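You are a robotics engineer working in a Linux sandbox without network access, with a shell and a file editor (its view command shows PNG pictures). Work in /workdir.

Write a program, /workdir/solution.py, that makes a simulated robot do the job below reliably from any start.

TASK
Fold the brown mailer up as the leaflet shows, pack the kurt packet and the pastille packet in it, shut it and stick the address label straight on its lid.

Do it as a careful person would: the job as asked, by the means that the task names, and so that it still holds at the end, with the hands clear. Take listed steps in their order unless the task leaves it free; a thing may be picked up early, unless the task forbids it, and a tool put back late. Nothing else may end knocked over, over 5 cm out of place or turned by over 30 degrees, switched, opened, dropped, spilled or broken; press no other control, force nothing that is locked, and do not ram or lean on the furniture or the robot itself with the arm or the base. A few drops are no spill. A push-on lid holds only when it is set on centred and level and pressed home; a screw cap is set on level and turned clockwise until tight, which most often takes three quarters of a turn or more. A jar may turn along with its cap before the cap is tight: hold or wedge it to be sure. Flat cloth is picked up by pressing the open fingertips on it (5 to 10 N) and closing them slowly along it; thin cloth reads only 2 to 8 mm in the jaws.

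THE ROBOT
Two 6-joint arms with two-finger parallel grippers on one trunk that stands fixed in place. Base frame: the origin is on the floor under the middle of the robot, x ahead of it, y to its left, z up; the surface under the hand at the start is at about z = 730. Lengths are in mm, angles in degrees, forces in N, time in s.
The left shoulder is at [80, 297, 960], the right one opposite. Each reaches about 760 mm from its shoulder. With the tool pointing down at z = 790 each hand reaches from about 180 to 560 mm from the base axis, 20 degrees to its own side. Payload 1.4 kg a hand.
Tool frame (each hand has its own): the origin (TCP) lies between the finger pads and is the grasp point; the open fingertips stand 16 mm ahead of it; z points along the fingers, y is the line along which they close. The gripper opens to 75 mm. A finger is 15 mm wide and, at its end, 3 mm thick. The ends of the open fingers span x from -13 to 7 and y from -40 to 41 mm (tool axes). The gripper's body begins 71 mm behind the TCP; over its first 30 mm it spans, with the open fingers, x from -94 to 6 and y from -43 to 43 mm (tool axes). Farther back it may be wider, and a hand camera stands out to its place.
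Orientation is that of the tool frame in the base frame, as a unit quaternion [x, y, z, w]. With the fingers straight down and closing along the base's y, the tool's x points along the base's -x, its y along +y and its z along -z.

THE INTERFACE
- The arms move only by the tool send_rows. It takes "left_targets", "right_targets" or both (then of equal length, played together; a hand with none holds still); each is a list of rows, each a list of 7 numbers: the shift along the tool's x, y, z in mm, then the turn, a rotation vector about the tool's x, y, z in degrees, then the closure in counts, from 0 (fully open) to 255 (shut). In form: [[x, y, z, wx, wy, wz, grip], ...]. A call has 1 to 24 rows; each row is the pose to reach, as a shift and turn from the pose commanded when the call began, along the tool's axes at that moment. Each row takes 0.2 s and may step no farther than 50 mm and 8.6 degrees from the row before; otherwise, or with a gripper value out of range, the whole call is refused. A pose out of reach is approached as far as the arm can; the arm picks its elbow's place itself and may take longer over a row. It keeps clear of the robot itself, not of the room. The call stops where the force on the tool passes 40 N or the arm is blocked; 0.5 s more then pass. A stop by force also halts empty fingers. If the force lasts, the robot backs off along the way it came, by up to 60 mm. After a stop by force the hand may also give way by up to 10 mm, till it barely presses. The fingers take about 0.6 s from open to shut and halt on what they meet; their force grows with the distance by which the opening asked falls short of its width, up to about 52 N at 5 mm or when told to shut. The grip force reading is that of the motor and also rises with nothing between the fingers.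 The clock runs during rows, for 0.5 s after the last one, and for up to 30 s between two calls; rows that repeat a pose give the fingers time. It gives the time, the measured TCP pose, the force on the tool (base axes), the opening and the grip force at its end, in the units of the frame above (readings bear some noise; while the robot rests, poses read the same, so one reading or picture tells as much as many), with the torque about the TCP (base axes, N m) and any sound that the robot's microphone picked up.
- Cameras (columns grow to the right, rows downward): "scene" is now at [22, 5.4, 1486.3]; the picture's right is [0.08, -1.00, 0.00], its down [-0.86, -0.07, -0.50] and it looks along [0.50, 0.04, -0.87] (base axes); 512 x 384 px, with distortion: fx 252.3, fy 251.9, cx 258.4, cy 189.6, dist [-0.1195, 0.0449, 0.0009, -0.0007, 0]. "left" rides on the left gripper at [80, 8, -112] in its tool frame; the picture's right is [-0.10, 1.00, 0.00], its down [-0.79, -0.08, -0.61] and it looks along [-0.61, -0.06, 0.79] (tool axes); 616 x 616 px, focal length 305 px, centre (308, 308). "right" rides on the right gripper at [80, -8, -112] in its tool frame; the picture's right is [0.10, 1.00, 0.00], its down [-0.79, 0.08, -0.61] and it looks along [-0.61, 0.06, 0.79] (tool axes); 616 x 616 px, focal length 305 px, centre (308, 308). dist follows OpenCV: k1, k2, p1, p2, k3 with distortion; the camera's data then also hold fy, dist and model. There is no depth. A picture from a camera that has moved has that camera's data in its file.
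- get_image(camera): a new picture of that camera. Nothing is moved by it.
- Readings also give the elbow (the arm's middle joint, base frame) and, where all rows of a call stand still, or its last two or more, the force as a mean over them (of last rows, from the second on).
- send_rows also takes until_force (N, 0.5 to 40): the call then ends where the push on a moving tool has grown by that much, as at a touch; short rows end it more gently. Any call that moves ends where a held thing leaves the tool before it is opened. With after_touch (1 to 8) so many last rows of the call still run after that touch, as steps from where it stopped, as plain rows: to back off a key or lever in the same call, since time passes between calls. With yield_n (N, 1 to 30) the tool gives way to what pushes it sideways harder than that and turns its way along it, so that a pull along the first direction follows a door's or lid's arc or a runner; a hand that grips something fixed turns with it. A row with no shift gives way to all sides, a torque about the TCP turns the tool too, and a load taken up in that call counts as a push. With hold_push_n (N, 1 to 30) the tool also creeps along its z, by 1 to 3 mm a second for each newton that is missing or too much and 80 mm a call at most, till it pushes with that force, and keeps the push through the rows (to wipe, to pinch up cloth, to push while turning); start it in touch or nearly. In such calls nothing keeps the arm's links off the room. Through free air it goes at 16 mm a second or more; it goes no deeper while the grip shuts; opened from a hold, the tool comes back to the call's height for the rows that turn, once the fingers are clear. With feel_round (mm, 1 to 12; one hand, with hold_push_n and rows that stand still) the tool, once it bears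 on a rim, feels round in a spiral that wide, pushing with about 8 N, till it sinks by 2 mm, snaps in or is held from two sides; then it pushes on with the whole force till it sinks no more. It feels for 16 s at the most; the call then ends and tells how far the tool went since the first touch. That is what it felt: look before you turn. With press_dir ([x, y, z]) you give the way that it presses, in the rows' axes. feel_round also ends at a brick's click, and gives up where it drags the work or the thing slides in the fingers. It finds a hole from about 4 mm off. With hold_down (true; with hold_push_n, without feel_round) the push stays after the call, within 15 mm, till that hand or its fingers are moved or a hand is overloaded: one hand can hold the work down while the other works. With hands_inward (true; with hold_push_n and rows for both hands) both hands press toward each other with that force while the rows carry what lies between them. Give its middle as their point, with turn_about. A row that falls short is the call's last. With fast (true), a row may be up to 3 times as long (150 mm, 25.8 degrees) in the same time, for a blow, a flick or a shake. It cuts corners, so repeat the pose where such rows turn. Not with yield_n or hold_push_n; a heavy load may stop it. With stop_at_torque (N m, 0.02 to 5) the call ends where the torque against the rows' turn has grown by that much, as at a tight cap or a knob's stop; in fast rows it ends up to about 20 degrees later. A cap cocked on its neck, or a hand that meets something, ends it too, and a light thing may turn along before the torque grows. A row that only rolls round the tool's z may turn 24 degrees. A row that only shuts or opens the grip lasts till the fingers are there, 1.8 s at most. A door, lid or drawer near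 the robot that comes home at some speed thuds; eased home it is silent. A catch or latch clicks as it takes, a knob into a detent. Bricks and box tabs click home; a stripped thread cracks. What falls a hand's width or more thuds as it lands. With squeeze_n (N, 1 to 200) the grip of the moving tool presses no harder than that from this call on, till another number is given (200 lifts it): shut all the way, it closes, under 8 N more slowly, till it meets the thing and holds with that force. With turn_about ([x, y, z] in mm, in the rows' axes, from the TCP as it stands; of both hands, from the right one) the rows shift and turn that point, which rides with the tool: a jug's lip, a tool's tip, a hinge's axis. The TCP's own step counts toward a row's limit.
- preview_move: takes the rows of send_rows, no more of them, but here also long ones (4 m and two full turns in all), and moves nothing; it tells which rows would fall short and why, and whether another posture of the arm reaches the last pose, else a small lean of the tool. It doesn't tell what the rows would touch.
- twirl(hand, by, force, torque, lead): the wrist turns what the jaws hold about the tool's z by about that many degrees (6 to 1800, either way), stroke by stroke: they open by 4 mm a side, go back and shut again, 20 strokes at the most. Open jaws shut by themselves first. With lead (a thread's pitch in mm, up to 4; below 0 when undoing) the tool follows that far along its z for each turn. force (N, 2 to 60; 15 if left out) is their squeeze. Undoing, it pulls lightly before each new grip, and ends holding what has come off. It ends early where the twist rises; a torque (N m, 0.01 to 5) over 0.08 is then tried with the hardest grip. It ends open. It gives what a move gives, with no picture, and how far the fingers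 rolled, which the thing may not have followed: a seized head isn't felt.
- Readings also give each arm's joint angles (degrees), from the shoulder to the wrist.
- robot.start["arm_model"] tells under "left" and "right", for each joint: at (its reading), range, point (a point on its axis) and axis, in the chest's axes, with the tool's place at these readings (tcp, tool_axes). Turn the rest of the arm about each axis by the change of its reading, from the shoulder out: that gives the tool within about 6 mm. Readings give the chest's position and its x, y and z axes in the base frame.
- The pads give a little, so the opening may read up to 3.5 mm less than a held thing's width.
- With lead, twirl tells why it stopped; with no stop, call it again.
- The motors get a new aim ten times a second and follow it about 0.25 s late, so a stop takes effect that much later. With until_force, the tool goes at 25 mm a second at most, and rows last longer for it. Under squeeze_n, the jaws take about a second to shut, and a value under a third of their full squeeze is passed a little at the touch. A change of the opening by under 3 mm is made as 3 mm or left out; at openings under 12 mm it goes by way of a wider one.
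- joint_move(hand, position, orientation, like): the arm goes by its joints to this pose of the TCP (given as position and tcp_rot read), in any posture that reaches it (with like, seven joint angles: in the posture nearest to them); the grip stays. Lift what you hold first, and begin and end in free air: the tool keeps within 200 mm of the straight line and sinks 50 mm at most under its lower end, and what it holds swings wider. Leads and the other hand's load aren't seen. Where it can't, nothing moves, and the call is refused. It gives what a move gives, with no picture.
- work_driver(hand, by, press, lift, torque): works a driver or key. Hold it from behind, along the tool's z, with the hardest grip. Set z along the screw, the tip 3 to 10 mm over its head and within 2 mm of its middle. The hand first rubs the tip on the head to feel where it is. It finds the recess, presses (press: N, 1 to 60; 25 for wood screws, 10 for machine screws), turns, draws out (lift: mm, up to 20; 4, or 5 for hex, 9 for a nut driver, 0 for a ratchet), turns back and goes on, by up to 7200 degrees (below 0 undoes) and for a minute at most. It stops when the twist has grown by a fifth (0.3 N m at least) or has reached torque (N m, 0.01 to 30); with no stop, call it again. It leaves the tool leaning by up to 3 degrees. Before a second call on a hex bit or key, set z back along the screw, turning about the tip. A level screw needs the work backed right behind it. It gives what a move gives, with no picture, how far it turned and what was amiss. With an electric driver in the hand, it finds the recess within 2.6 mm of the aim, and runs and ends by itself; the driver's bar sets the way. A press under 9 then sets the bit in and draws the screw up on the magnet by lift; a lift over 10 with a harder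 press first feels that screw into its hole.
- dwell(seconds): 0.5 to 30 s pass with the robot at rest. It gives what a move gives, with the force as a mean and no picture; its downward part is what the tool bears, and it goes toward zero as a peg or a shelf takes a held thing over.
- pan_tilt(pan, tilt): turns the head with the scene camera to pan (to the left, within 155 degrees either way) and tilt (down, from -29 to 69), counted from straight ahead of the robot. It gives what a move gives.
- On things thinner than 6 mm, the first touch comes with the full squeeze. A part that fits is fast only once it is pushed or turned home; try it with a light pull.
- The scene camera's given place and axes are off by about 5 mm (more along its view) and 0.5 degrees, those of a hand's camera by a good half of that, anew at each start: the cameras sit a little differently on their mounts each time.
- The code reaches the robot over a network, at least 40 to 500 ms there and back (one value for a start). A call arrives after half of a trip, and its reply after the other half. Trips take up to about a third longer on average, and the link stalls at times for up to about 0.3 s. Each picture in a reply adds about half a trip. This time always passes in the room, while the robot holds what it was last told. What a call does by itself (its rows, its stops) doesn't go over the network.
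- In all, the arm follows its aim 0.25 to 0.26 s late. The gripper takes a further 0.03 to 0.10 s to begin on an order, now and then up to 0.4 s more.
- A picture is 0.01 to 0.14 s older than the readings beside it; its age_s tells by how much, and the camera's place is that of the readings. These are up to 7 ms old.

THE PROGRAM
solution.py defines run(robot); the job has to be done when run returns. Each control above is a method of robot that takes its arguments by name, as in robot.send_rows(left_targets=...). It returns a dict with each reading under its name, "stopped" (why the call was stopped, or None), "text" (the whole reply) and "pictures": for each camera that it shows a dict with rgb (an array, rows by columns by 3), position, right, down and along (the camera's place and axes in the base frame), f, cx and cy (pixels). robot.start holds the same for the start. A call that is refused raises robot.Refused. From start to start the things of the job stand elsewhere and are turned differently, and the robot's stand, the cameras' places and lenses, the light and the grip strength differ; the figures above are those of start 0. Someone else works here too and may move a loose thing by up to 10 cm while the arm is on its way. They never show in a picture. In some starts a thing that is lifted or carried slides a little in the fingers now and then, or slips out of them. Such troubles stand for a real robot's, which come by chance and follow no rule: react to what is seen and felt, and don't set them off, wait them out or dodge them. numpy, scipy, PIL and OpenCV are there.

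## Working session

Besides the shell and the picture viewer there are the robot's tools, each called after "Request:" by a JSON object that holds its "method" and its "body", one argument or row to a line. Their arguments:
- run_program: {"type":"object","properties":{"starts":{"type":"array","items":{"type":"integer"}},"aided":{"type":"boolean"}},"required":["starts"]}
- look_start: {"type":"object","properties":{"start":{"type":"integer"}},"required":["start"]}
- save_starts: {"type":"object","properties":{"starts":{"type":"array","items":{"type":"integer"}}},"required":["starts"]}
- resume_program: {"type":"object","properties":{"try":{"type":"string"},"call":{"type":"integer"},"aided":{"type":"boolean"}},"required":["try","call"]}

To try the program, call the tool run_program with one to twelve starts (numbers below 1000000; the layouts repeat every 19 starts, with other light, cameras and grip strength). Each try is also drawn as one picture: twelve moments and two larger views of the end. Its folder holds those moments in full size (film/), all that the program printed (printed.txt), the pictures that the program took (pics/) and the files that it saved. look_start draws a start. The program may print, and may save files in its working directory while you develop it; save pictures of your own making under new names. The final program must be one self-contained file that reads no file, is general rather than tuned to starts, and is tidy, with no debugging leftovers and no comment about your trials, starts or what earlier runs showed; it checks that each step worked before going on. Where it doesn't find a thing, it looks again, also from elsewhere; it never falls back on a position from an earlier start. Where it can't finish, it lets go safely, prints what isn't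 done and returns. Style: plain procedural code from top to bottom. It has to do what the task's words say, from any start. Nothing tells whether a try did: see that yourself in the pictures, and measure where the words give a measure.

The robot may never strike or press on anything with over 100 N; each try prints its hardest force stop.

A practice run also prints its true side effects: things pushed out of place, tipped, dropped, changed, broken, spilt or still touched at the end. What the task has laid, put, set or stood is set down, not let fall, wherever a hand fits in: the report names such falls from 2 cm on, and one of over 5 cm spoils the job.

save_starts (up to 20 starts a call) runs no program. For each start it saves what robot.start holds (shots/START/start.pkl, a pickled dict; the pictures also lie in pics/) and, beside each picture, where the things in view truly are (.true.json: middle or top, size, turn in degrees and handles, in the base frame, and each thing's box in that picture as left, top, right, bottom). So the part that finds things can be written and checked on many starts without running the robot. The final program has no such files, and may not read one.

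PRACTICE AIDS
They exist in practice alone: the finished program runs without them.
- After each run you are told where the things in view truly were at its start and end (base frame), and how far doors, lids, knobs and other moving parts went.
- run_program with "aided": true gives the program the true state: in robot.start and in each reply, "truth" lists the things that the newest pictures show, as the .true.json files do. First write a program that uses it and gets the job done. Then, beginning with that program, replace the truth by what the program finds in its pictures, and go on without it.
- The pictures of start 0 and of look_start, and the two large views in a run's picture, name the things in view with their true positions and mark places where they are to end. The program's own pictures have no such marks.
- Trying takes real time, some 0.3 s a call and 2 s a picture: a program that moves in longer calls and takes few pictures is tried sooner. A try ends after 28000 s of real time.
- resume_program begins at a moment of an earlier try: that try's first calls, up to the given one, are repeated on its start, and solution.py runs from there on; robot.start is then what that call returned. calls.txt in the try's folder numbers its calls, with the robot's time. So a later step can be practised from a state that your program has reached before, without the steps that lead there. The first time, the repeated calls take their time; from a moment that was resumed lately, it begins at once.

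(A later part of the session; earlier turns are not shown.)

```bash
cd /workdir; ls src v | head -80; wc -l src/*.py; cat src/h_pack.py
```

```text
src:
a_arm.py
b_model.py
c_see.py
d_calib.py
dev.py
e_things.py
f_drag.py
g_fold.py
h_pack.py
i_label.py
j_run.py

v:
a.jpg
a.png
acc.py
b.png
ba1.py
ba2.py
ba3.py
ba4.py
ba5.py
ba_190.pkl
ba_191.pkl
ba_196.pkl
ba_197.pkl
ba_198.pkl
ba_199.pkl
ba_203.pkl
ba_204.pkl
ba_205.pkl
ba_207.pkl
c.png
cal1.py
cal16.pkl
cal16.png
cal2.py
cal3.py
cal35.pkl
cal35.png
cal54.pkl
cal54.png
caltest.py
caltest2.py
cam1.py
col.py
d1.py
d2.py
dry.py
f_drag_040.py
flex.py
fr.py
g_fold_040.py
g_fold_innerfirst.py
gaps.py
gripmap.py
h_pack_060.py
h_pack_tuckfirst.py
hand_shape.py
inbox.py
label1.py
lay.png
lay.py
layouts.pkl
lid2.py
lidkin.py
load.py
m.png
mkcal.py
mock.py
o1
o2
orient.py
orient2.py
orient3.py
p.png
palm.py
scenes0.png
scenes1.png
   425 src/a_arm.py
    85 src/b_model.py
   166 src/c_see.py
   180 src/d_calib.py
   173 src/dev.py
   108 src/e_things.py
   308 src/f_drag.py
   464 src/g_fold.py
   215 src/h_pack.py
   101 src/i_label.py
   140 src/j_run.py
  2365 total


# ---------------------------------------------------------------- packing and shutting

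def packet_grip(name):
    """The best grip across a packet's width, a little short of its middle, and the room that it has."""
    packet, other = S.things[name], S.things[PACKETS[1 - PACKETS.index(name)]]
    near = np.vstack([laid(outline(S.box), place_of(S.box)), laid(np.mgrid[-25:26:25, -50:51:20].reshape(2, -1).T, np.r_[other.top[:2], other.yaw])])
    fingers = laid(np.mgrid[-45:46:90, -30:31:15].reshape(2, -1).T, np.r_[packet.top[:2], packet.yaw])
    grips = []
    for heading in packet.yaw + vec(90, -90):
        for angle in (25, 12):
            R = lean(heading, angle)
            p = touching(np.r_[packet.top[:2] + 10 * vec(cos(heading), sin(heading)), TABLE + 3], R)
            grips.append((p, R, min(15, cKDTree(near).query(fingers)[0].min() - 20, *(room('left', p + z * UP, R, 75) for z in (10, 90)))))
    return max(grips, key=lambda grip: grip[2])


def take_packet(name):
    """Grips a packet and lifts it, first sliding it to where there is room for that; False if it isn't held then."""
    size = LOOKS[name].width
    seek(name, 'left')
    for _ in range(3):
        p, R, spare = packet_grip(name)
        if spare > 0:
            break
        shove(name, parking_spot(name, laid(outline(S.box, [(x, y) for x in (-150, -200) for y in (-60, 0, 60)]), place_of(S.box)), True)[0])
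    fly({'left': route('left', p + 40 * UP, R, opening=75, over=TABLE + 100)})
    move({'left': [way(p + 15 * UP, R), way(p, R, step=8, hold=1), way(p, R, opening=0, hold=5)]}, squeeze_n=25)
    say('  grip', width('left'), p, S.last['left_gripper_force'])
    move({'left': [way(p + 10 * UP, R), way(p + 95 * UP, R, hold=1)]})
    return abs(width('left') - size) < 7


def put_packet(name, x):
    """Sets the held packet down on the mailer's floor; False if it was lost on the way."""
    R, size = lean(S.box['yaw'] - 90, np.degrees(np.arccos(-stay('left').R[2, 2]))), LOOKS[name].width
    p = touching(at(x, -4, CARD + 3), R)
    move({'left': route('left', at(-210, -35, 100), R)[:-1] + [way(at(x, -20, 100), R, step=40), way(at(x, -9, 85), R, hold=1)]})
    move({'left': [way(at(x, -4, 60), R, step=15), way(p + 8 * UP, R, step=15), way(p, R, step=4), way(p, R, -3 * UP, hold=1)]})
    held = abs(width('left') - size) < 7;say('  at release', width('left'))
    move({'left': [way(p, R, opening=size + 8, hold=2), way(p + 30 * UP, R, step=15), way(at(x, -20, 115), R, hold=1)]}, squeeze_n=200)
    return held


def redness_inside():
    """The redness over the mailer's floor, beyond that of the table, in squares of 4 mm."""
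    view, spots = take_view('scene'), np.insert(np.mgrid[-80:81:4, -35:56:4].reshape(2, -1).T, 2, 23, axis=1)
    return sample(view.red, pixels(view, camera_pose(view), on_panel('base', spots))) - table_colour(view)[0]


def lies_outside(name):
    packet = find_thing(take_view('scene'), name)
    return packet is not None and np.linalg.norm((packet.top - at(0, 0, 0))[:2]) > 110


def pack_both():
    """Lays the packets side by side in the mailer; the pale one and the red one must then show on its brown floor."""
    square_up(PACKING_PLACE)
    floor = np.median(redness_inside())
    for name, x, change in zip(PACKETS, (-29, 33), (-0.33, 0.45)):
        for _ in range(5):
            if name in S.handled:
                break
            set_down = False
            try:
                if take_packet(name):
                    set_down = put_packet(name, x)
                else:
                    move({'left': stay('left', opening=75, hold=2)}, squeeze_n=200)
            except Stopped:
                recover()
            fly({'left': [way(at(-200, -40, 130), stay('left').R, step=60)]})
            look()
            area = 16 * ((redness_inside() - floor) / change > 1).sum();say('  area', name, area, set_down, truth().get(name))
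            if area > 2200 and (set_down or area > 3400 and not lies_outside(name)):
                S.things[name] = SimpleNamespace(top=at(x, 6, CARD + LOOKS[name].height), yaw=S.box['yaw'])
                S.handled.add(name)
        if name not in S.handled:
            raise GiveUp('the %s is not in the mailer' % name)


def on_flap(name, p, toward, camera, **angles):
    """A pinch at this point of a panel, with the fingers along one way in the panel and the camera to another."""
    T = frames({**S.box, **angles})[name]
    return apply(T, (*p, CARD / 2)), T[:3, :3] @ tool(toward, np.cross(toward, camera))


def on_wing(h, wing, lid, clear=0.0, down=0.0, **more):
    s = ACROSS[h]
    p, R = on_flap(h + ' wing', (s * 127, 208), vec(-s * sin(37), -cos(37), 0), vec(s, 0, 0), lid=lid, **{h + ' wing': wing})
    return way(p - clear * R[:, 2], R, -down * UP, swing=8.3, **more)


def leave_wing(h, lid):
    last = on_wing(h, 84, lid - 8, 50)
    return [on_wing(h, 84, lid, down=2), on_wing(h, 84, lid, opening=24, hold=2), on_wing(h, 86, lid - 3, 28), last,
            way(last.p + along(60 * ACROSS[h], 0, 20), last.R)]


def fold_wings():
    """Pinches both wings of the lid, turns them in and lowers the lid till they are between the side walls."""
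    start, bent = S.box['lid'], {h: min(S.box[h + ' wing'], 70) for h in SIDE}
    first = {h: on_wing(h, bent[h], start) for h in SIDE}
    fly({h: route(h, w.p + along(55 * ACROSS[h] * cos(bent[h]), -55 * sin(bent[h]), 10), w.R, opening=50) for h, w in first.items()})
    move({h: [on_wing(h, bent[h], start, hold=1), on_wing(h, bent[h], start, opening=0, hold=3)] for h in SIDE})
    for h in SIDE:
        check_grip(h, CARD)
    move({h: [on_wing(h, a, 0, down=1.5) for a in np.linspace(bent[h] + 4, 94, 14)] + [on_wing(h, 94, 0, down=2, hold=1)] for h in SIDE})
    move({h: [on_wing(h, 94, a, down=np.interp(a, (0, 25), (2, 4))) for a in (4, 9, 14, 19, 24, 29, 34, 38, 42, 42)] for h in SIDE})
    S.box.update({'lid': 42, 'left wing': 88, 'right wing': 88})


def by_tuck(skew, tuck, lid=42, clear=0.0, force=(0, 0, 0), **more):
    """The right hand's pinch on its end of the tuck."""
    p, R = on_flap('tuck', (62, 284), vec(-sin(skew), -cos(skew), 0), vec(-1, 0, 0), lid=lid, tuck=tuck)
    return way(p - clear * R[:, 2], R, along(*force), swing=8.3, **more)


def take_tuck(skew, tuck, lid):
    first = by_tuck(skew, tuck, lid, 70)
    fly({'right': route('right', first.p, first.R, opening=70)})
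    move({'right': [by_tuck(skew, tuck, lid, 30), by_tuck(skew, tuck, lid, hold=1), by_tuck(skew, tuck, lid, opening=0, hold=3)]})
    check_grip('right', CARD)


def leave_tuck(skew, tuck, lid):
    return [by_tuck(skew, tuck, lid), by_tuck(skew, tuck, lid, opening=45, hold=2), by_tuck(skew, tuck, lid, 70)]


def bend_tuck():
    """The right hand goes over from its wing to the tuck, bends it as far as the wrist goes and draws the lid down by it."""
    def farthest(skew):
        return next(a for a in range(0, 71, 2) if a == 70 or margin_of('right', by_tuck(skew, a, 38)) < 4)

    skew = max(range(56, 79, 2), key=farthest)
    most = farthest(skew);say('  most',most,skew)
    move({'right': leave_wing('right', 42), 'left': [on_wing('left', 90, 42, down=4), on_wing('left', 87, 42, down=6)]})
    take_tuck(skew, 0, 42)
    move({'left': leave_wing('left', 42), 'right': [by_tuck(skew, 0, force=(0, 0, -1.5))]})
    ways = [by_tuck(skew, a, np.interp(a, (0, 30), (42, 38)), force=(0, min(a / 30, 0.7), -0.7)) for a in np.r_[np.linspace(4, most, 9), most, most]]
    ways += [by_tuck(skew, tuck, lid, force=(0, 0, -down))
             for tuck, lid, down in ((most - 10, 40, 1), (36, 45, 2), (29, 51, 2.5), (22, 57, 3), (17, 61, 3), (17, 61, 3), (21, 55, 1), (23, 47, 0))]
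    move({'right': ways + leave_tuck(skew, 22, 43)})


def upright(h, forward, aside):
    """A tool that closes from the mailer's front to its back; its top leans to the front and to its own side."""
    return turn(along(forward, 0, 0)) @ lean(S.box['yaw'] + 90 + 90 * SIDE[h], aside)


def behind_lid(push=0.0, clear=0.0):
    """The left hand's shut fingertips against the back wall, under the lid's hinge."""
    R = upright('left', 0, 48) @ rz(-40)
    return way(pushing(at(-2 * clear, 68 + min(0.7 * clear, 14), 48 + 0.8 * clear), R, along(0, -1, 0)), R, push * along(0, -1, -0.4), point=TIP)


def backed(approach, ways, leaving):
    """The right hand goes these ways at the tuck while the left hand keeps the mailer from sliding back."""
    first, aside = approach[0], behind_lid(clear=65)
    fly({'right': route('right', first.p, first.R, opening=0, point=first.point, over=first.p[2]),
         'left': route('left', aside.p, aside.R, opening=0)})
    move({'left': [behind_lid(clear=gap) for gap in (50, 35, 20, 10, 4, 0)], 'right': approach});S.trace=3*(start_no()%2);S.both=1
    move({'right': ways, 'left': [behind_lid(max(0, 0.85 * w.force @ along(0, 1, 0))) for w in ways]});S.trace=0;both('done');S.both=0
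    move({'right': leaving, 'left': [behind_lid(clear=gap) for gap in (8, 20, 35, 50, 65)]});both('left')


def curl_tuck():
    """The sloping back of the fingers bends the tuck far under."""
    def on_edge(tuck, push=0.0, clear=0.0):
        slope = np.interp(S.box['lid'] + tuck, (105, 130, 165), (42, 35, 10))
        R, normal = turn(along(42 - slope, 0, 0)) @ turn(along(0, 12, 0)) @ rz(S.box['yaw'] + 90) @ DOWN, along(0, cos(slope), -sin(slope))
        back = np.interp(tuck, (20, 50, 124), (20, 25, 19))
        return way(on_panel('tuck', (3, 308, 0), tuck=tuck) - clear * normal, R, push * normal, point=(-9 - 0.81 * back, 0, 16 - back))

    start = min(S.box['tuck'], 25)
    steps = [(25, 1), (32, 3.5), (40, 5.2), (48, 6.5), (56, 6.8), (65, 5.8), (75, 4.8), (85, 4.2), (95, 3.9), (105, 3.8), (115, 3.9),
             (124, 4), (124, 4), (124, 4), (110, 2.3), (92, 1), (74, 0), (60, 0)]
    backed([on_edge(start, clear=clear) for clear in (36, 30, 18, 9, 3, 0)], [on_edge(*step) for step in steps],
           [on_edge(55, clear=12), on_edge(45, clear=35)])


def tuck_in():
    """A fingertip bends the tuck under and draws the lid down by it, till the tuck is behind the front wall."""
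    lid_rests, tuck_rests = S.box['lid'], min(S.box['tuck'], 62)

    def on_tuck(lid, tuck, share=1.0, clear=0.0):
        T, R = frames({**S.box, 'lid': lid, 'tuck': tuck})['tuck'], upright('right', np.clip(lid + tuck - 100, 25, 48), 18)
        push = share * np.clip(0.09 * (tuck - tuck_rests), 0, 5.2)
        lid_moment = share * (4 * (lid - lid_rests) + np.clip(5 * (lid - lid_rests), -20, 20))
        draw = (lid_moment - push * (37 + 125 * cos(tuck))) / (125 * sin(tuck))
        return way(pushing(apply(T, (2, 289, -clear)), R, T[:3, 2]), R, push * T[:3, 2] + draw * T[:3, 1], swing=8.3, point=TIP)

    high = min(lid_rests + 6, 52)
    bends = np.linspace(tuck_rests + 4, 121, 8)
    ways = [on_tuck(np.interp(a, (88, 104), (lid_rests, high)), a) for a in bends]
    ways += [on_tuck(a, np.interp(a, (64, 74), (121, 113))) for a in np.r_[np.linspace(high, 74, 8), 74, 74]]
    ways += [on_tuck(74, 108, 0.75), on_tuck(74, 103, 0.45)]
    last = on_tuck(72, 98, 0)
    backed([on_tuck(lid_rests, tuck_rests, clear=clear) for clear in (32, 22, 12, 4, 0)], ways,
           [last, way(last.p + along(0, -15, 6), last.R), way(last.p + along(30, -50, 50), last.R)])


def press_home():
    """The left hand's shut fingertips press on the middle of the lid."""
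    def on_lid(lid, down=0.0, clear=0.0):
        T, R = frames({**S.box, 'lid': lid})['lid'], upright('left', 0, 38)
        return way(pushing(apply(T, (-8, 189, -clear)), R, T[:3, 2]), R, -down * UP, point=TIP)

    start = min(S.box['lid'], 75)
    above = on_lid(start, clear=30)
    fly({'left': route('left', above.p, above.R, opening=0, over=above.p[2]) + [on_lid(start, clear=10)], 'right': ready('right')})
    move({'left': [on_lid(start, 1), on_lid(start + 2, 4)] + [on_lid(*step) for step in ((78, 7), (82, 9), (86, 10), (90, 11), *[(90, 13)] * 4)]})
    move({'left': unpin('left', 70)})
    fly({'left': ready('left')})
```

```bash
cd /workdir; cat src/a_arm.py src/b_model.py
```

```text
"""Folds the brown mailer, packs the two packets, shuts it and sticks the label on its lid."""
import re
from types import SimpleNamespace

import cv2
import numpy as np
from scipy.ndimage import map_coordinates
from scipy.optimize import least_squares
from scipy.spatial import cKDTree
from scipy.spatial.transform import Rotation as Rot

S = SimpleNamespace()  # what the program knows of the robot and the room
TABLE = 730.0
UP = np.array([0.0, 0.0, 1.0])


class GiveUp(Exception):
    """A step could not be done."""


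class Stopped(GiveUp):
    """The robot ended a move by itself."""


# ---------------------------------------------------------------- geometry

def vec(*v):
    return np.array(v, float)


def unit(v):
    return np.asarray(v, float) / np.linalg.norm(v)


def sin(a):
    return np.sin(np.radians(a))


def cos(a):
    return np.cos(np.radians(a))


def wrap(a, period=360.0):
    return (a + period / 2) % period - period / 2


def rx(a):
    c, s = cos(a), sin(a)
    return np.array([[1, 0, 0], [0, c, -s], [0, s, c]])


def ry(a):
    c, s = cos(a), sin(a)
    return np.array([[c, 0, s], [0, 1, 0], [-s, 0, c]])


def rz(a):
    c, s = cos(a), sin(a)
    return np.array([[c, -s, 0], [s, c, 0], [0, 0, 1]])


def turn(rotvec):
    return Rot.from_rotvec(np.array(rotvec, float), degrees=True).as_matrix()


def turn_of(R):
    return Rot.from_matrix(R).as_rotvec(degrees=True)


def pose(p, R):
    T = np.eye(4)
    T[:3, :3], T[:3, 3] = R, p
    return T


def inverse(T):
    return pose(-T[:3, :3].T @ T[:3, 3], T[:3, :3].T)


def apply(T, P):
    return np.asarray(P, float) @ T[:3, :3].T + T[:3, 3]


def nudge(x, pivot=(0, 0, 0)):
    """A small turn x[:3] about the pivot, then a shift x[3:]."""
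    R = turn(x[:3])
    return pose(pivot - R @ pivot + x[3:6], R)


def tool(z, y):
    """The tool's axes with the fingers along z, closing as nearly along y as can be."""
    z = unit(z)
    y = unit(y - z * (z @ y))
    return np.column_stack([np.cross(y, z), y, z])


def robust_fit(residuals, x, scales, plain):
    """Gauss-Newton steps that discount misses beyond each scale in turn, but for the last few, plain, ones."""
    for scale in scales:
        r = residuals(x)
        J = np.column_stack([(residuals(x + d) - r) / 0.01 for d in 0.01 * np.eye(len(x))])
        step = np.zeros(len(x))
        for _ in range(6):
            weight = 1 / (1 + ((r + J @ step) / scale) ** 2)
            weight[len(r) - plain:] = 1
            step = -np.linalg.solve((J.T * weight) @ J + 1e-9 * np.eye(len(x)), (J.T * weight) @ r)
        x = x + step
    return x


DOWN = tool([0, 0, -1], [0, 1, 0])


# ---------------------------------------------------------------- the arms

SIDE = {'left': 1.0, 'right': -1.0}
OTHER = {'left': 'right', 'right': 'left'}
Q_LOW, Q_HIGH = vec(-148, -88, 22, -88, 2, -118), vec(173, 118, 175, 88, 178, 118)
UPPER_ARM, FOREARM, ELBOW_SET, WRIST = 264.0, 245.0, 60.0, 74.0
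HAND, HAND_MASS = vec(44.2, 0, 166.4), vec(26, 0, 76)
PLAY = vec(0.35, 1.28, 1.02, 0.95, 0.95, 0.85)  # degrees by which friction holds a joint back
SAG = vec(0, 0.17, 0.22, 0, 0.15, 0)
STIFFNESS = vec(80, 80, 80, 10, 10, 10)  # N m per radian
FLEX = 0.08  # the gears give by this much more, unseen by the readings
DROOP = 0.00056  # degrees for each kg mm
TIP, PALM = vec(4.5, 0, 16), vec(5, 0, -71)


def shoulder(h):
    return vec(60, 300 * SIDE[h], 960)


def reach_to(h, p):
    return np.linalg.norm((p - shoulder(h))[:2])


def chain(h, q):
    """The tool's pose as the robot reckons it, and a point on and the direction of each axis."""
    s = SIDE[h]
    R1 = rz(-s * q[0])
    R2 = R1 @ ry(q[1])
    R3 = R2 @ ry(q[2])
    R4 = R3 @ ry(q[3])
    R5 = R4 @ rx(-s * (q[4] - 90))
    R6 = R5 @ rz(-s * q[5])
    P = np.cumsum([shoulder(h), R1[:, 0] * 20, R2[:, 2] * UPPER_ARM, R3 @ [-ELBOW_SET, 0, FOREARM],
                   R4[:, 2] * WRIST, np.zeros(3)], axis=0)
    axes = np.array([-s * UP, R1[:, 1], R1[:, 1], R1[:, 1], -s * R4[:, 0], -s * R5[:, 2]])
    return pose(P[5] + R6 @ HAND, R6), P, axes


def plain_joints(h, T):
    """The joint angles that give this pose by the robot's own reckoning."""
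    s, R = SIDE[h], T[:3, :3]
    w = T[:3, 3] - R @ HAND - shoulder(h)
    heading = np.degrees(np.arctan2(w[1], w[0]))
    M = rz(-heading) @ R
    side = -np.degrees(np.arcsin(np.clip(M[1, 2], -1, 1)))
    pitch = np.degrees(np.arctan2(M[0, 2], M[2, 2])) % 360
    N = (ry(pitch) @ rx(side)).T @ M
    roll = np.degrees(np.arctan2(N[1, 0], N[0, 0]))
    r, z = np.hypot(w[0], w[1]) - 20 - WRIST * sin(pitch), w[2] - WRIST * cos(pitch)
    fore = np.hypot(FOREARM, ELBOW_SET)
    bend = np.arccos(np.clip((r * r + z * z - UPPER_ARM ** 2 - fore ** 2) / (2 * UPPER_ARM * fore), -1, 1))
    q2 = np.degrees(np.arctan2(r, z) - np.arctan2(fore * np.sin(bend), UPPER_ARM + fore * np.cos(bend)))
    q3 = np.degrees(bend + np.arctan2(ELBOW_SET, FOREARM))
    return vec(-s * heading, q2, q3, pitch - q2 - q3, 90 - s * side, -s * roll)


def droop(q):
    """Degrees by which the arm's own weight bends its gears."""
    elbow = UPPER_ARM * sin(q[1])
    wrist = FOREARM * sin(q[1] + q[2]) - ELBOW_SET * cos(q[1] + q[2])
    beyond = 2.1 * wrist + 145 * sin(q[1] + q[2] + q[3])
    pitch = q[1] + q[2] + q[3]
    hand = rx(90 - q[4]) @ rz(-q[5]) @ HAND_MASS
    levers = np.cross([(0, 1, 0), (-1, 0, 0), rx(90 - q[4]) @ -UP], [hand + WRIST * UP, hand, hand]) @ vec(sin(pitch), 0, -cos(pitch))
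    return DROOP * np.r_[0, 3.3 * elbow + beyond, beyond, 10 * levers]


def tool_pose(h, q, err=None):
    """Where the tool truly is at these readings; err holds the joints' and the mount's errors."""
    err = S.err[h] if err is None else err
    return nudge(err[6:12], shoulder(h)) @ chain(h, q + droop(q) + err[:6])[0]


def joints_for(h, p, R, point=TIP):
    """The readings at which that point of the tool truly is at p, with the axes R."""
    err = S.err[h]
    q = plain_joints(h, inverse(nudge(err[6:12], shoulder(h))) @ pose(p - R @ point, R)) - err[:6]
    return q - droop(q - droop(q))


def joint_margin(q):
    return min((q - Q_LOW).min(), (Q_HIGH - q).min())


def margin_of(h, w):
    return joint_margin(joints_for(h, w.p, w.R, TIP if w.point is None else w.point))


def joints(h):
    return np.delete(np.array(S.last[h + '_joint angles'], float), 2)


def give(h, arm):
    """Degrees by which each motor has to lead so that the tool bears the wanted force."""
    T, P, axes = chain(h, arm.aim + S.err[h][:6])
    return np.degrees(np.cross(axes, apply(T, arm.point) - P) @ arm.force / 1000 / STIFFNESS)


def true_joints(h):
    return joints(h) - FLEX * give(h, S.arm[h])


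def where(h, point=None):
    return apply(tool_pose(h, true_joints(h)), S.arm[h].point if point is None else point)


def width(h):
    return S.last[h + '_gripper_width']


def counts(opening):
    return int(np.clip(round(255 * (1 - opening / 75)), 0, 255))


def balls(h, q, opening, err=None):
    """Balls (x, y, z, radius) that stand for the fingers (the first six), the hand and the forearm."""
    err = S.err[h] if err is None else err
    T, P, _ = chain(h, q + droop(q) + err[:6])
    y = opening / 2
    hand = [(x, s * (y + dy), z, r) for x, dy, z, r in ((4, 1, 13, 3), (-5, 3, -8, 11), (-16, 4, -35, 18)) for s in (1, -1)]
    hand += [(x, 25 * s, -82, 21) for x in (-15, -73) for s in (1, -1)]
    hand += [(-44, 0, -115, 35), (-44, 0, -165, 35), (20, 0, -118, 14), (50, 0, -118, 14), (80, 0, -116, 24)]
    hand = np.array(hand, float)
    arm = [P[4], P[3]] + [P[2] + (P[3] - P[2]) * t for t in (0, 0.25, 0.5, 0.75)]
    middles = apply(nudge(err[6:12], shoulder(h)), np.vstack([apply(T, hand[:, :3]), arm]))
    return np.column_stack([middles, np.r_[hand[:, 3], [38] * len(arm)]])


def gap_to_block(B, low, high):
    return (np.linalg.norm(np.maximum(np.maximum(low - B[:, :3], B[:, :3] - high), 0), axis=1) - B[:, 3]).min()


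def gap_to_stand(h, B):
    column = gap_to_block(B[:-5], shoulder(h) - (0, 0, 100), shoulder(h) + (0, 0, 40)) - 55
    return min(column, gap_to_block(B, vec(-300, -400, 805), vec(168, 400, 897)))


def gap_to_things(B):
    """From these balls to the feeder and to the foot of the leaflet."""
    return (np.hypot(on_map(S.clear, B), np.maximum(0, B[:, 2] - TABLE - 75)) - B[:, 3]).min()


def gap_between(A, B):
    return (np.linalg.norm(A[:, None, :3] - B[None, :, :3], axis=2) - A[:, None, 3] - B[None, :, 3]).min()


def room(h, p, R, opening=0.0, point=TIP, others=None):
    """Millimetres to spare in this pose: to the joints' ends, the robot's stand, the table, other balls."""
    q = joints_for(h, p, R, point)
    B = balls(h, q, opening)
    spare = [4 * (joint_margin(q) - 3), gap_to_stand(h, B) - 20, 2 * ((B[6:, 2] - B[6:, 3]).min() - TABLE - 8), gap_to_things(B) - 7]
    return min(spare if others is None else spare + [gap_between(B, others) - 15])


def lean(heading, angle, roll=0.0):
    """A tool whose top leans by angle toward heading; at roll 0 the camera is on that side too."""
    return rz(heading + 180) @ ry(-angle) @ rz(roll) @ DOWN


def take_readings_as_aim(h):
    arm = S.arm[h]
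    arm.aim, arm.lead, arm.trim, arm.force = joints(h), np.zeros(6), np.zeros(6), np.zeros(3)
    arm.sent = chain(h, arm.aim)[0]


def way(p, R, force=(0, 0, 0), opening=None, point=None, step=30.0, swing=6.0, hold=0):
    """A place for a point of the tool, the force to bear there, and mm and degrees a row."""
    return SimpleNamespace(p=np.array(p, float), R=R, force=np.array(force, float), opening=opening,
                           point=point, step=step, swing=swing, hold=hold)


def plan_rows(h, ways):
    """Aims that lead the soft joints by their friction and by the give under the force."""
    arm, rows = SimpleNamespace(**vars(S.arm[h])), []
    for w in ways:
        arm.point = arm.point if w.point is None else np.array(w.point, float)
        arm.opening = arm.opening if w.opening is None else w.opening
        T = tool_pose(h, arm.aim)
        p0, R0, force0 = apply(T, arm.point), T[:3, :3], arm.force
        swing = turn_of(R0.T @ w.R)
        n = max(1, int(np.ceil(max(np.linalg.norm(w.p - p0) / w.step, np.linalg.norm(swing) / w.swing) - 1e-3)))
        for t in np.minimum(np.arange(1, n + w.hold + 1) / n, 1):
            q = joints_for(h, p0 + (w.p - p0) * t, R0 @ turn(swing * t), arm.point)
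            if joint_margin(q) < 0:
                say('beyond reach', h, w.p, q)
            arm.lead = np.clip(arm.lead + 6 * (q - arm.aim), -PLAY, PLAY)
            arm.aim, arm.force = q, force0 + (w.force - force0) * t
            arm.sent = chain(h, np.clip(q + arm.lead + arm.trim - SAG + (1 + FLEX) * give(h, arm), Q_LOW, Q_HIGH))[0]
            rows.append(SimpleNamespace(**vars(arm)))
    return rows


def go(ways, **options):
    """Moves the hands named in ways together; False if the robot stopped on the way."""
    plans = {h: plan_rows(h, w if isinstance(w, list) else [w]) for h, w in ways.items()}
    return play([{h: plan[min(i, len(plan) - 1)] for h, plan in plans.items()} for i in range(max(map(len, plans.values())))], **options)


def play(aims, snaps=0, **options):
    """Sends aims in rows that are short enough; so many times it goes on where card has snapped away from the fingers."""
    hands, longest = list(aims[0]), 3 if options.get('fast') else 1
    rows = [{h: S.arm[h] for h in hands}]
    for after in aims:
        before = rows[-1]
        steps = {h: inverse(before[h].sent) @ after[h].sent for h in hands}
        parts = max(max(np.linalg.norm(D[:3, 3]) / 49, np.linalg.norm(turn_of(D[:3, :3])) / 8.4) for D in steps.values())
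        parts = max(1, int(np.ceil(parts / longest)))
        for t in np.arange(1, parts + 1) / parts:
            rows.append({h: SimpleNamespace(**vars(after[h])) for h in hands})
            for h, D in steps.items():
                rows[-1][h].sent = before[h].sent @ pose(D[:3, 3] * t, turn(turn_of(D[:3, :3]) * t))
    for i in range(1, len(rows), 24):
        part, targets = rows[i:i + 24], {}
        for h in hands:
            steps = [inverse(S.arm[h].sent) @ row[h].sent for row in part]
            targets[h + '_targets'] = [D[:3, 3].tolist() + turn_of(D[:3, :3]).tolist() + [counts(row[h].opening)]
                                       for D, row in zip(steps, part)]
        heard(S.robot.send_rows(**targets, **options))
        stop = re.search(r'stopped in row (\d+)', S.last['text'])
        done = min(int(stop[1]), len(part)) if stop else len(part)
        S.arm.update({h: SimpleNamespace(**vars(arm)) for h, arm in part[done - 1].items()})
        if S.last['stopped'] or 'out of reach' in S.last['text']:
            for h in SIDE:
                take_readings_as_aim(h)
                S.unsure.add(h)
            return snaps > 0 and 'left the tool' in S.last['text'] and play(rows[i + done - 1:], snaps - 1, **options)
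    return True


def stay(h, **changes):
    """A way that keeps the hand's present aim."""
    arm = S.arm[h]
    T = tool_pose(h, arm.aim)
    return way(apply(T, arm.point), T[:3, :3], **{'force': arm.force, **changes})


def route(h, p, R, opening=None, point=TIP, over=0.0):
    """Long rows through free air: up to the height over, across with each joint turning the short way, down to p."""
    T = tool_pose(h, S.arm[h].aim)
    start, end = (np.r_[v[:2], max(v[2], over)] for v in (apply(T, point), np.array(p, float)))
    q0, q1 = joints_for(h, start, T[:3, :3], point), joints_for(h, end, R, point)
    swing = np.linalg.norm(turn_of(T[:3, :3].T @ R))
    n = 1 + int(np.ceil(max(np.linalg.norm(end - start) / 70, abs(q1 - q0).max() / 15, swing / 14)))
    ways = [way(start, T[:3, :3], point=point, step=45)] if over > apply(T, point)[2] + 1 else []
    for t in np.interp(np.arange(1, n + 1), [0, 1, n - 1, n], [0, 0.5, n - 1.5, n - 1]) / (n - 1) if n > 2 else (0.5, 1):
        place, axes = start + (end - start) * t, tool_pose(h, q0 + (q1 - q0) * t)[:3, :3]
        place[0] += max(0, 25 - gap_to_stand(h, balls(h, joints_for(h, place, axes, point), 75))) * (t < 1)
        ways.append(way(place, axes, opening=opening, point=point, step=120, swing=22))
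    return ways + [way(p, R, step=35)]


def fly(routes):
    """Takes hands along routes; one of two waits for the other where they would come too close."""
    if len(routes) == 2:
        bodies = {h: [balls(h, arm.aim, arm.opening) for arm in [S.arm[h]] + plan_rows(h, routes[h])] for h in SIDE}

        def gap(choice):
            late, wait = choice
            A, B = bodies[late][:1] * wait + bodies[late], bodies[OTHER[late]]
            return min(30, *(gap_between(A[min(i, len(A) - 1)], B[min(i, len(B) - 1)]) for i in range(1, max(len(A), len(B))))) - wait / 2

        late, wait = max(((h, wait) for wait in (0, 2, 4, 7, 11) for h in SIDE), key=gap)
        routes = {**routes, late: [stay(late)] * wait + routes[late]}
    if not go(routes, fast=True):
        raise Stopped('an arm met something on its way')


def settle(*hands, within=1.2):
    """Corrects each joint by its reading till hands that touch nothing are at their aims."""
    for _ in range(3):
        off = [h for h in hands if np.linalg.norm(where(h) - stay(h).p) > within]
        for h in off:
            arm = S.arm[h]
            miss = arm.aim - joints(h)
            miss[abs(miss) < 0.14] = 0
            short = miss * arm.lead > 0.95 * abs(miss) * PLAY
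            arm.trim = arm.trim + np.clip(miss, -1, 1) * short
            arm.lead = np.where(miss == 0, arm.lead, np.sign(miss) * PLAY)
        if off:
            go({h: stay(h, hold=1) for h in off})


def anchor():
    """After a stop, makes the robot's commanded poses known again; the hands must be in free air."""
    for h in sorted(S.unsure):
        arm = S.arm[h]
        T = chain(h, arm.aim)[0]
        try:
            heard(S.robot.joint_move(hand=h, position=T[:3, 3].tolist(), orientation=Rot.from_matrix(T[:3, :3]).as_quat().tolist(),
                                     like=np.insert(arm.aim, 2, 0).tolist()))
        except S.robot.Refused:
            say('  anchor refused', h, arm.aim)
            continue
        arm.sent, arm.lead, arm.trim = T, np.zeros(6), np.zeros(6)
        S.unsure.discard(h)


def heard(reply):
    S.last = reply
    S.clicks += reply['text'].count('click')
    note(reply)


def begin(robot):
    S.robot, S.last, S.unsure, S.clicks, S.locked, S.handled, S.rounds = robot, robot.start, set(), 0, set(), set(), []
    S.err = {'left': np.zeros(18), 'right': np.zeros(18), 'scene': np.zeros(6)}
    S.mount = {h: inverse(pose(S.last[h + '_position'], Rot.from_quat(S.last[h + '_tcp_rot']).as_matrix()))
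               @ given_pose(S.last['pictures'][h]) for h in SIDE if 'pictures' in S.last and h in S.last['pictures']}
    S.arm = {h: SimpleNamespace(point=TIP, opening=75.0) for h in SIDE}
    for h in SIDE:
        take_readings_as_aim(h)


# ---------------------------------------------------------------- the mailer's shape
# Its own axes: x to its right, y from the front wall to the lid, origin under the base's middle.

def arc(x, y, radius, start, end, n):
    return [(x + radius * cos(a), y + radius * sin(a)) for a in np.linspace(start, end, n)]


def blank_panels():
    """For each panel: its parent, a point of its crease, the way it points and its outline when flat."""
    panels = {
        'base': (None, (0, 0), (0, 0), [(-98, -64), (98, -64), (98, 64), (-98, 64)]),
        'front': ('base', (0, -64), (0, -1),
                  [(-95, -64), (-95, -126.3)] + arc(0, -126.3, 11, 180, 0, 5) + [(95, -126.3), (95, -64)]),
        'back': ('base', (0, 64), (0, 1), [(-95, 64), (95, 64), (95, 127), (-95, 127)]),
        'lid': ('back', (0, 127), (0, 1), [(-87, 127), (87, 127), (87, 251.6), (-87, 251.6)]),
        'tuck': ('lid', (0, 251.6), (0, 1),
                 [(-83.3, 251.6), (83.3, 251.6)] + arc(61.3, 286, 22, 0, 90, 4) + arc(-61.3, 286, 22, 90, 180, 4))}
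    ear = [(95, 66.5), (152, 67.5), (155.3, 70.5), (155.3, 109), (132, 122.5), (95, 125)]
    wing = [(87, 129), (97, 131), (105, 134.5), (113, 140), (122, 149), (131, 163), (141.3, 181), (141.3, 225.5), (87, 245)]
    inner = [(168.2, -61), (229.3, -58.5), (229.3, -44), (231.5, -43), (231.5, -24.5), (229.3, -23.5)]
    inner += [(x, -y) for x, y in reversed(inner)]
    for side, s in ACROSS.items():
        for name, parent, crease, outline in (
                ('front ear', 'front', 95, [(x, -y) for x, y in ear]), ('back ear', 'back', 95, ear),
                ('wing', 'lid', 87, wing),
                ('outer', 'base', 98.2, [(98.2, -65.3), (161.2, -65.3), (161.2, 65.3), (98.2, 65.3)]),
                ('top', side + ' outer', 161.2, [(161.2, -61.5), (168.2, -61.5), (168.2, 61.5), (161.2, 61.5)]),
                ('inner', side + ' top', 168.2, inner)):
            panels[side + ' ' + name] = (parent, (s * crease, 0), (s, 0), [(s * x, y) for x, y in outline])
    return {name: SimpleNamespace(parent=parent, crease=vec(*crease, CARD / 2), out=vec(*out, 0), outline=np.array(outline, float))
            for name, (parent, crease, out, outline) in panels.items()}


ACROSS = {'left': -1.0, 'right': 1.0}
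CARD = 3.0
PANELS = blank_panels()
PLACE = ('x', 'y', 'yaw')
PACKING_PLACE, SHUTTING_PLACE = vec(463, 40, -90), vec(443, 55, -88)


def frames(box):
    """For each panel, the pose that takes its flat points to where they are in the room."""
    poses = {'base': pose([box['x'], box['y'], TABLE], rz(box['yaw']))}
    for name, panel in PANELS.items():
        if panel.parent:
            R = ry(-panel.out[0] * box[name]) if panel.out[0] else rx(panel.out[1] * box[name])
            poses[name] = poses[panel.parent] @ pose(panel.crease - R @ panel.crease, R)
    return poses


def on_panel(name, p, **angles):
    return apply(frames({**S.box, **angles})[name], p)


def at(x, y, z):
    return on_panel('base', (x, y, z))


def along(x, y, z):
    return rz(S.box['yaw']) @ vec(x, y, z)


def outline_points():
    """Points along each panel's outline: the panel's number, the point, the outline's direction."""
    rows = []
    for k, panel in enumerate(PANELS.values()):
        for a, b in zip(panel.outline, np.roll(panel.outline, -1, 0)):
            length = np.linalg.norm(b - a)
            if length > 6:
                rows += [(k, *(a + (b - a) * t / length), *((b - a) / length))
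                         for t in np.linspace(3, length - 3, max(1, int(length / 5)))]
    rows = np.array(rows)
    return rows[:, 0].astype(int), np.insert(rows[:, 1:3], 2, 0, axis=1), np.insert(rows[:, 3:5], 2, 0, axis=1)


EDGE_PANEL, EDGE_POINT, EDGE_WAY = outline_points()
SLABS = [np.array([np.insert(p.outline, 2, z, axis=1) for z in (0, CARD)]) for p in PANELS.values()]


def placed(box, panel, P):
    """Flat points, each with its panel's number, taken to the room."""
    T = np.array(list(frames(box).values()))[panel]
    return np.einsum('nij,nj->ni', T[:, :3, :3], P) + T[:, :3, 3]
```

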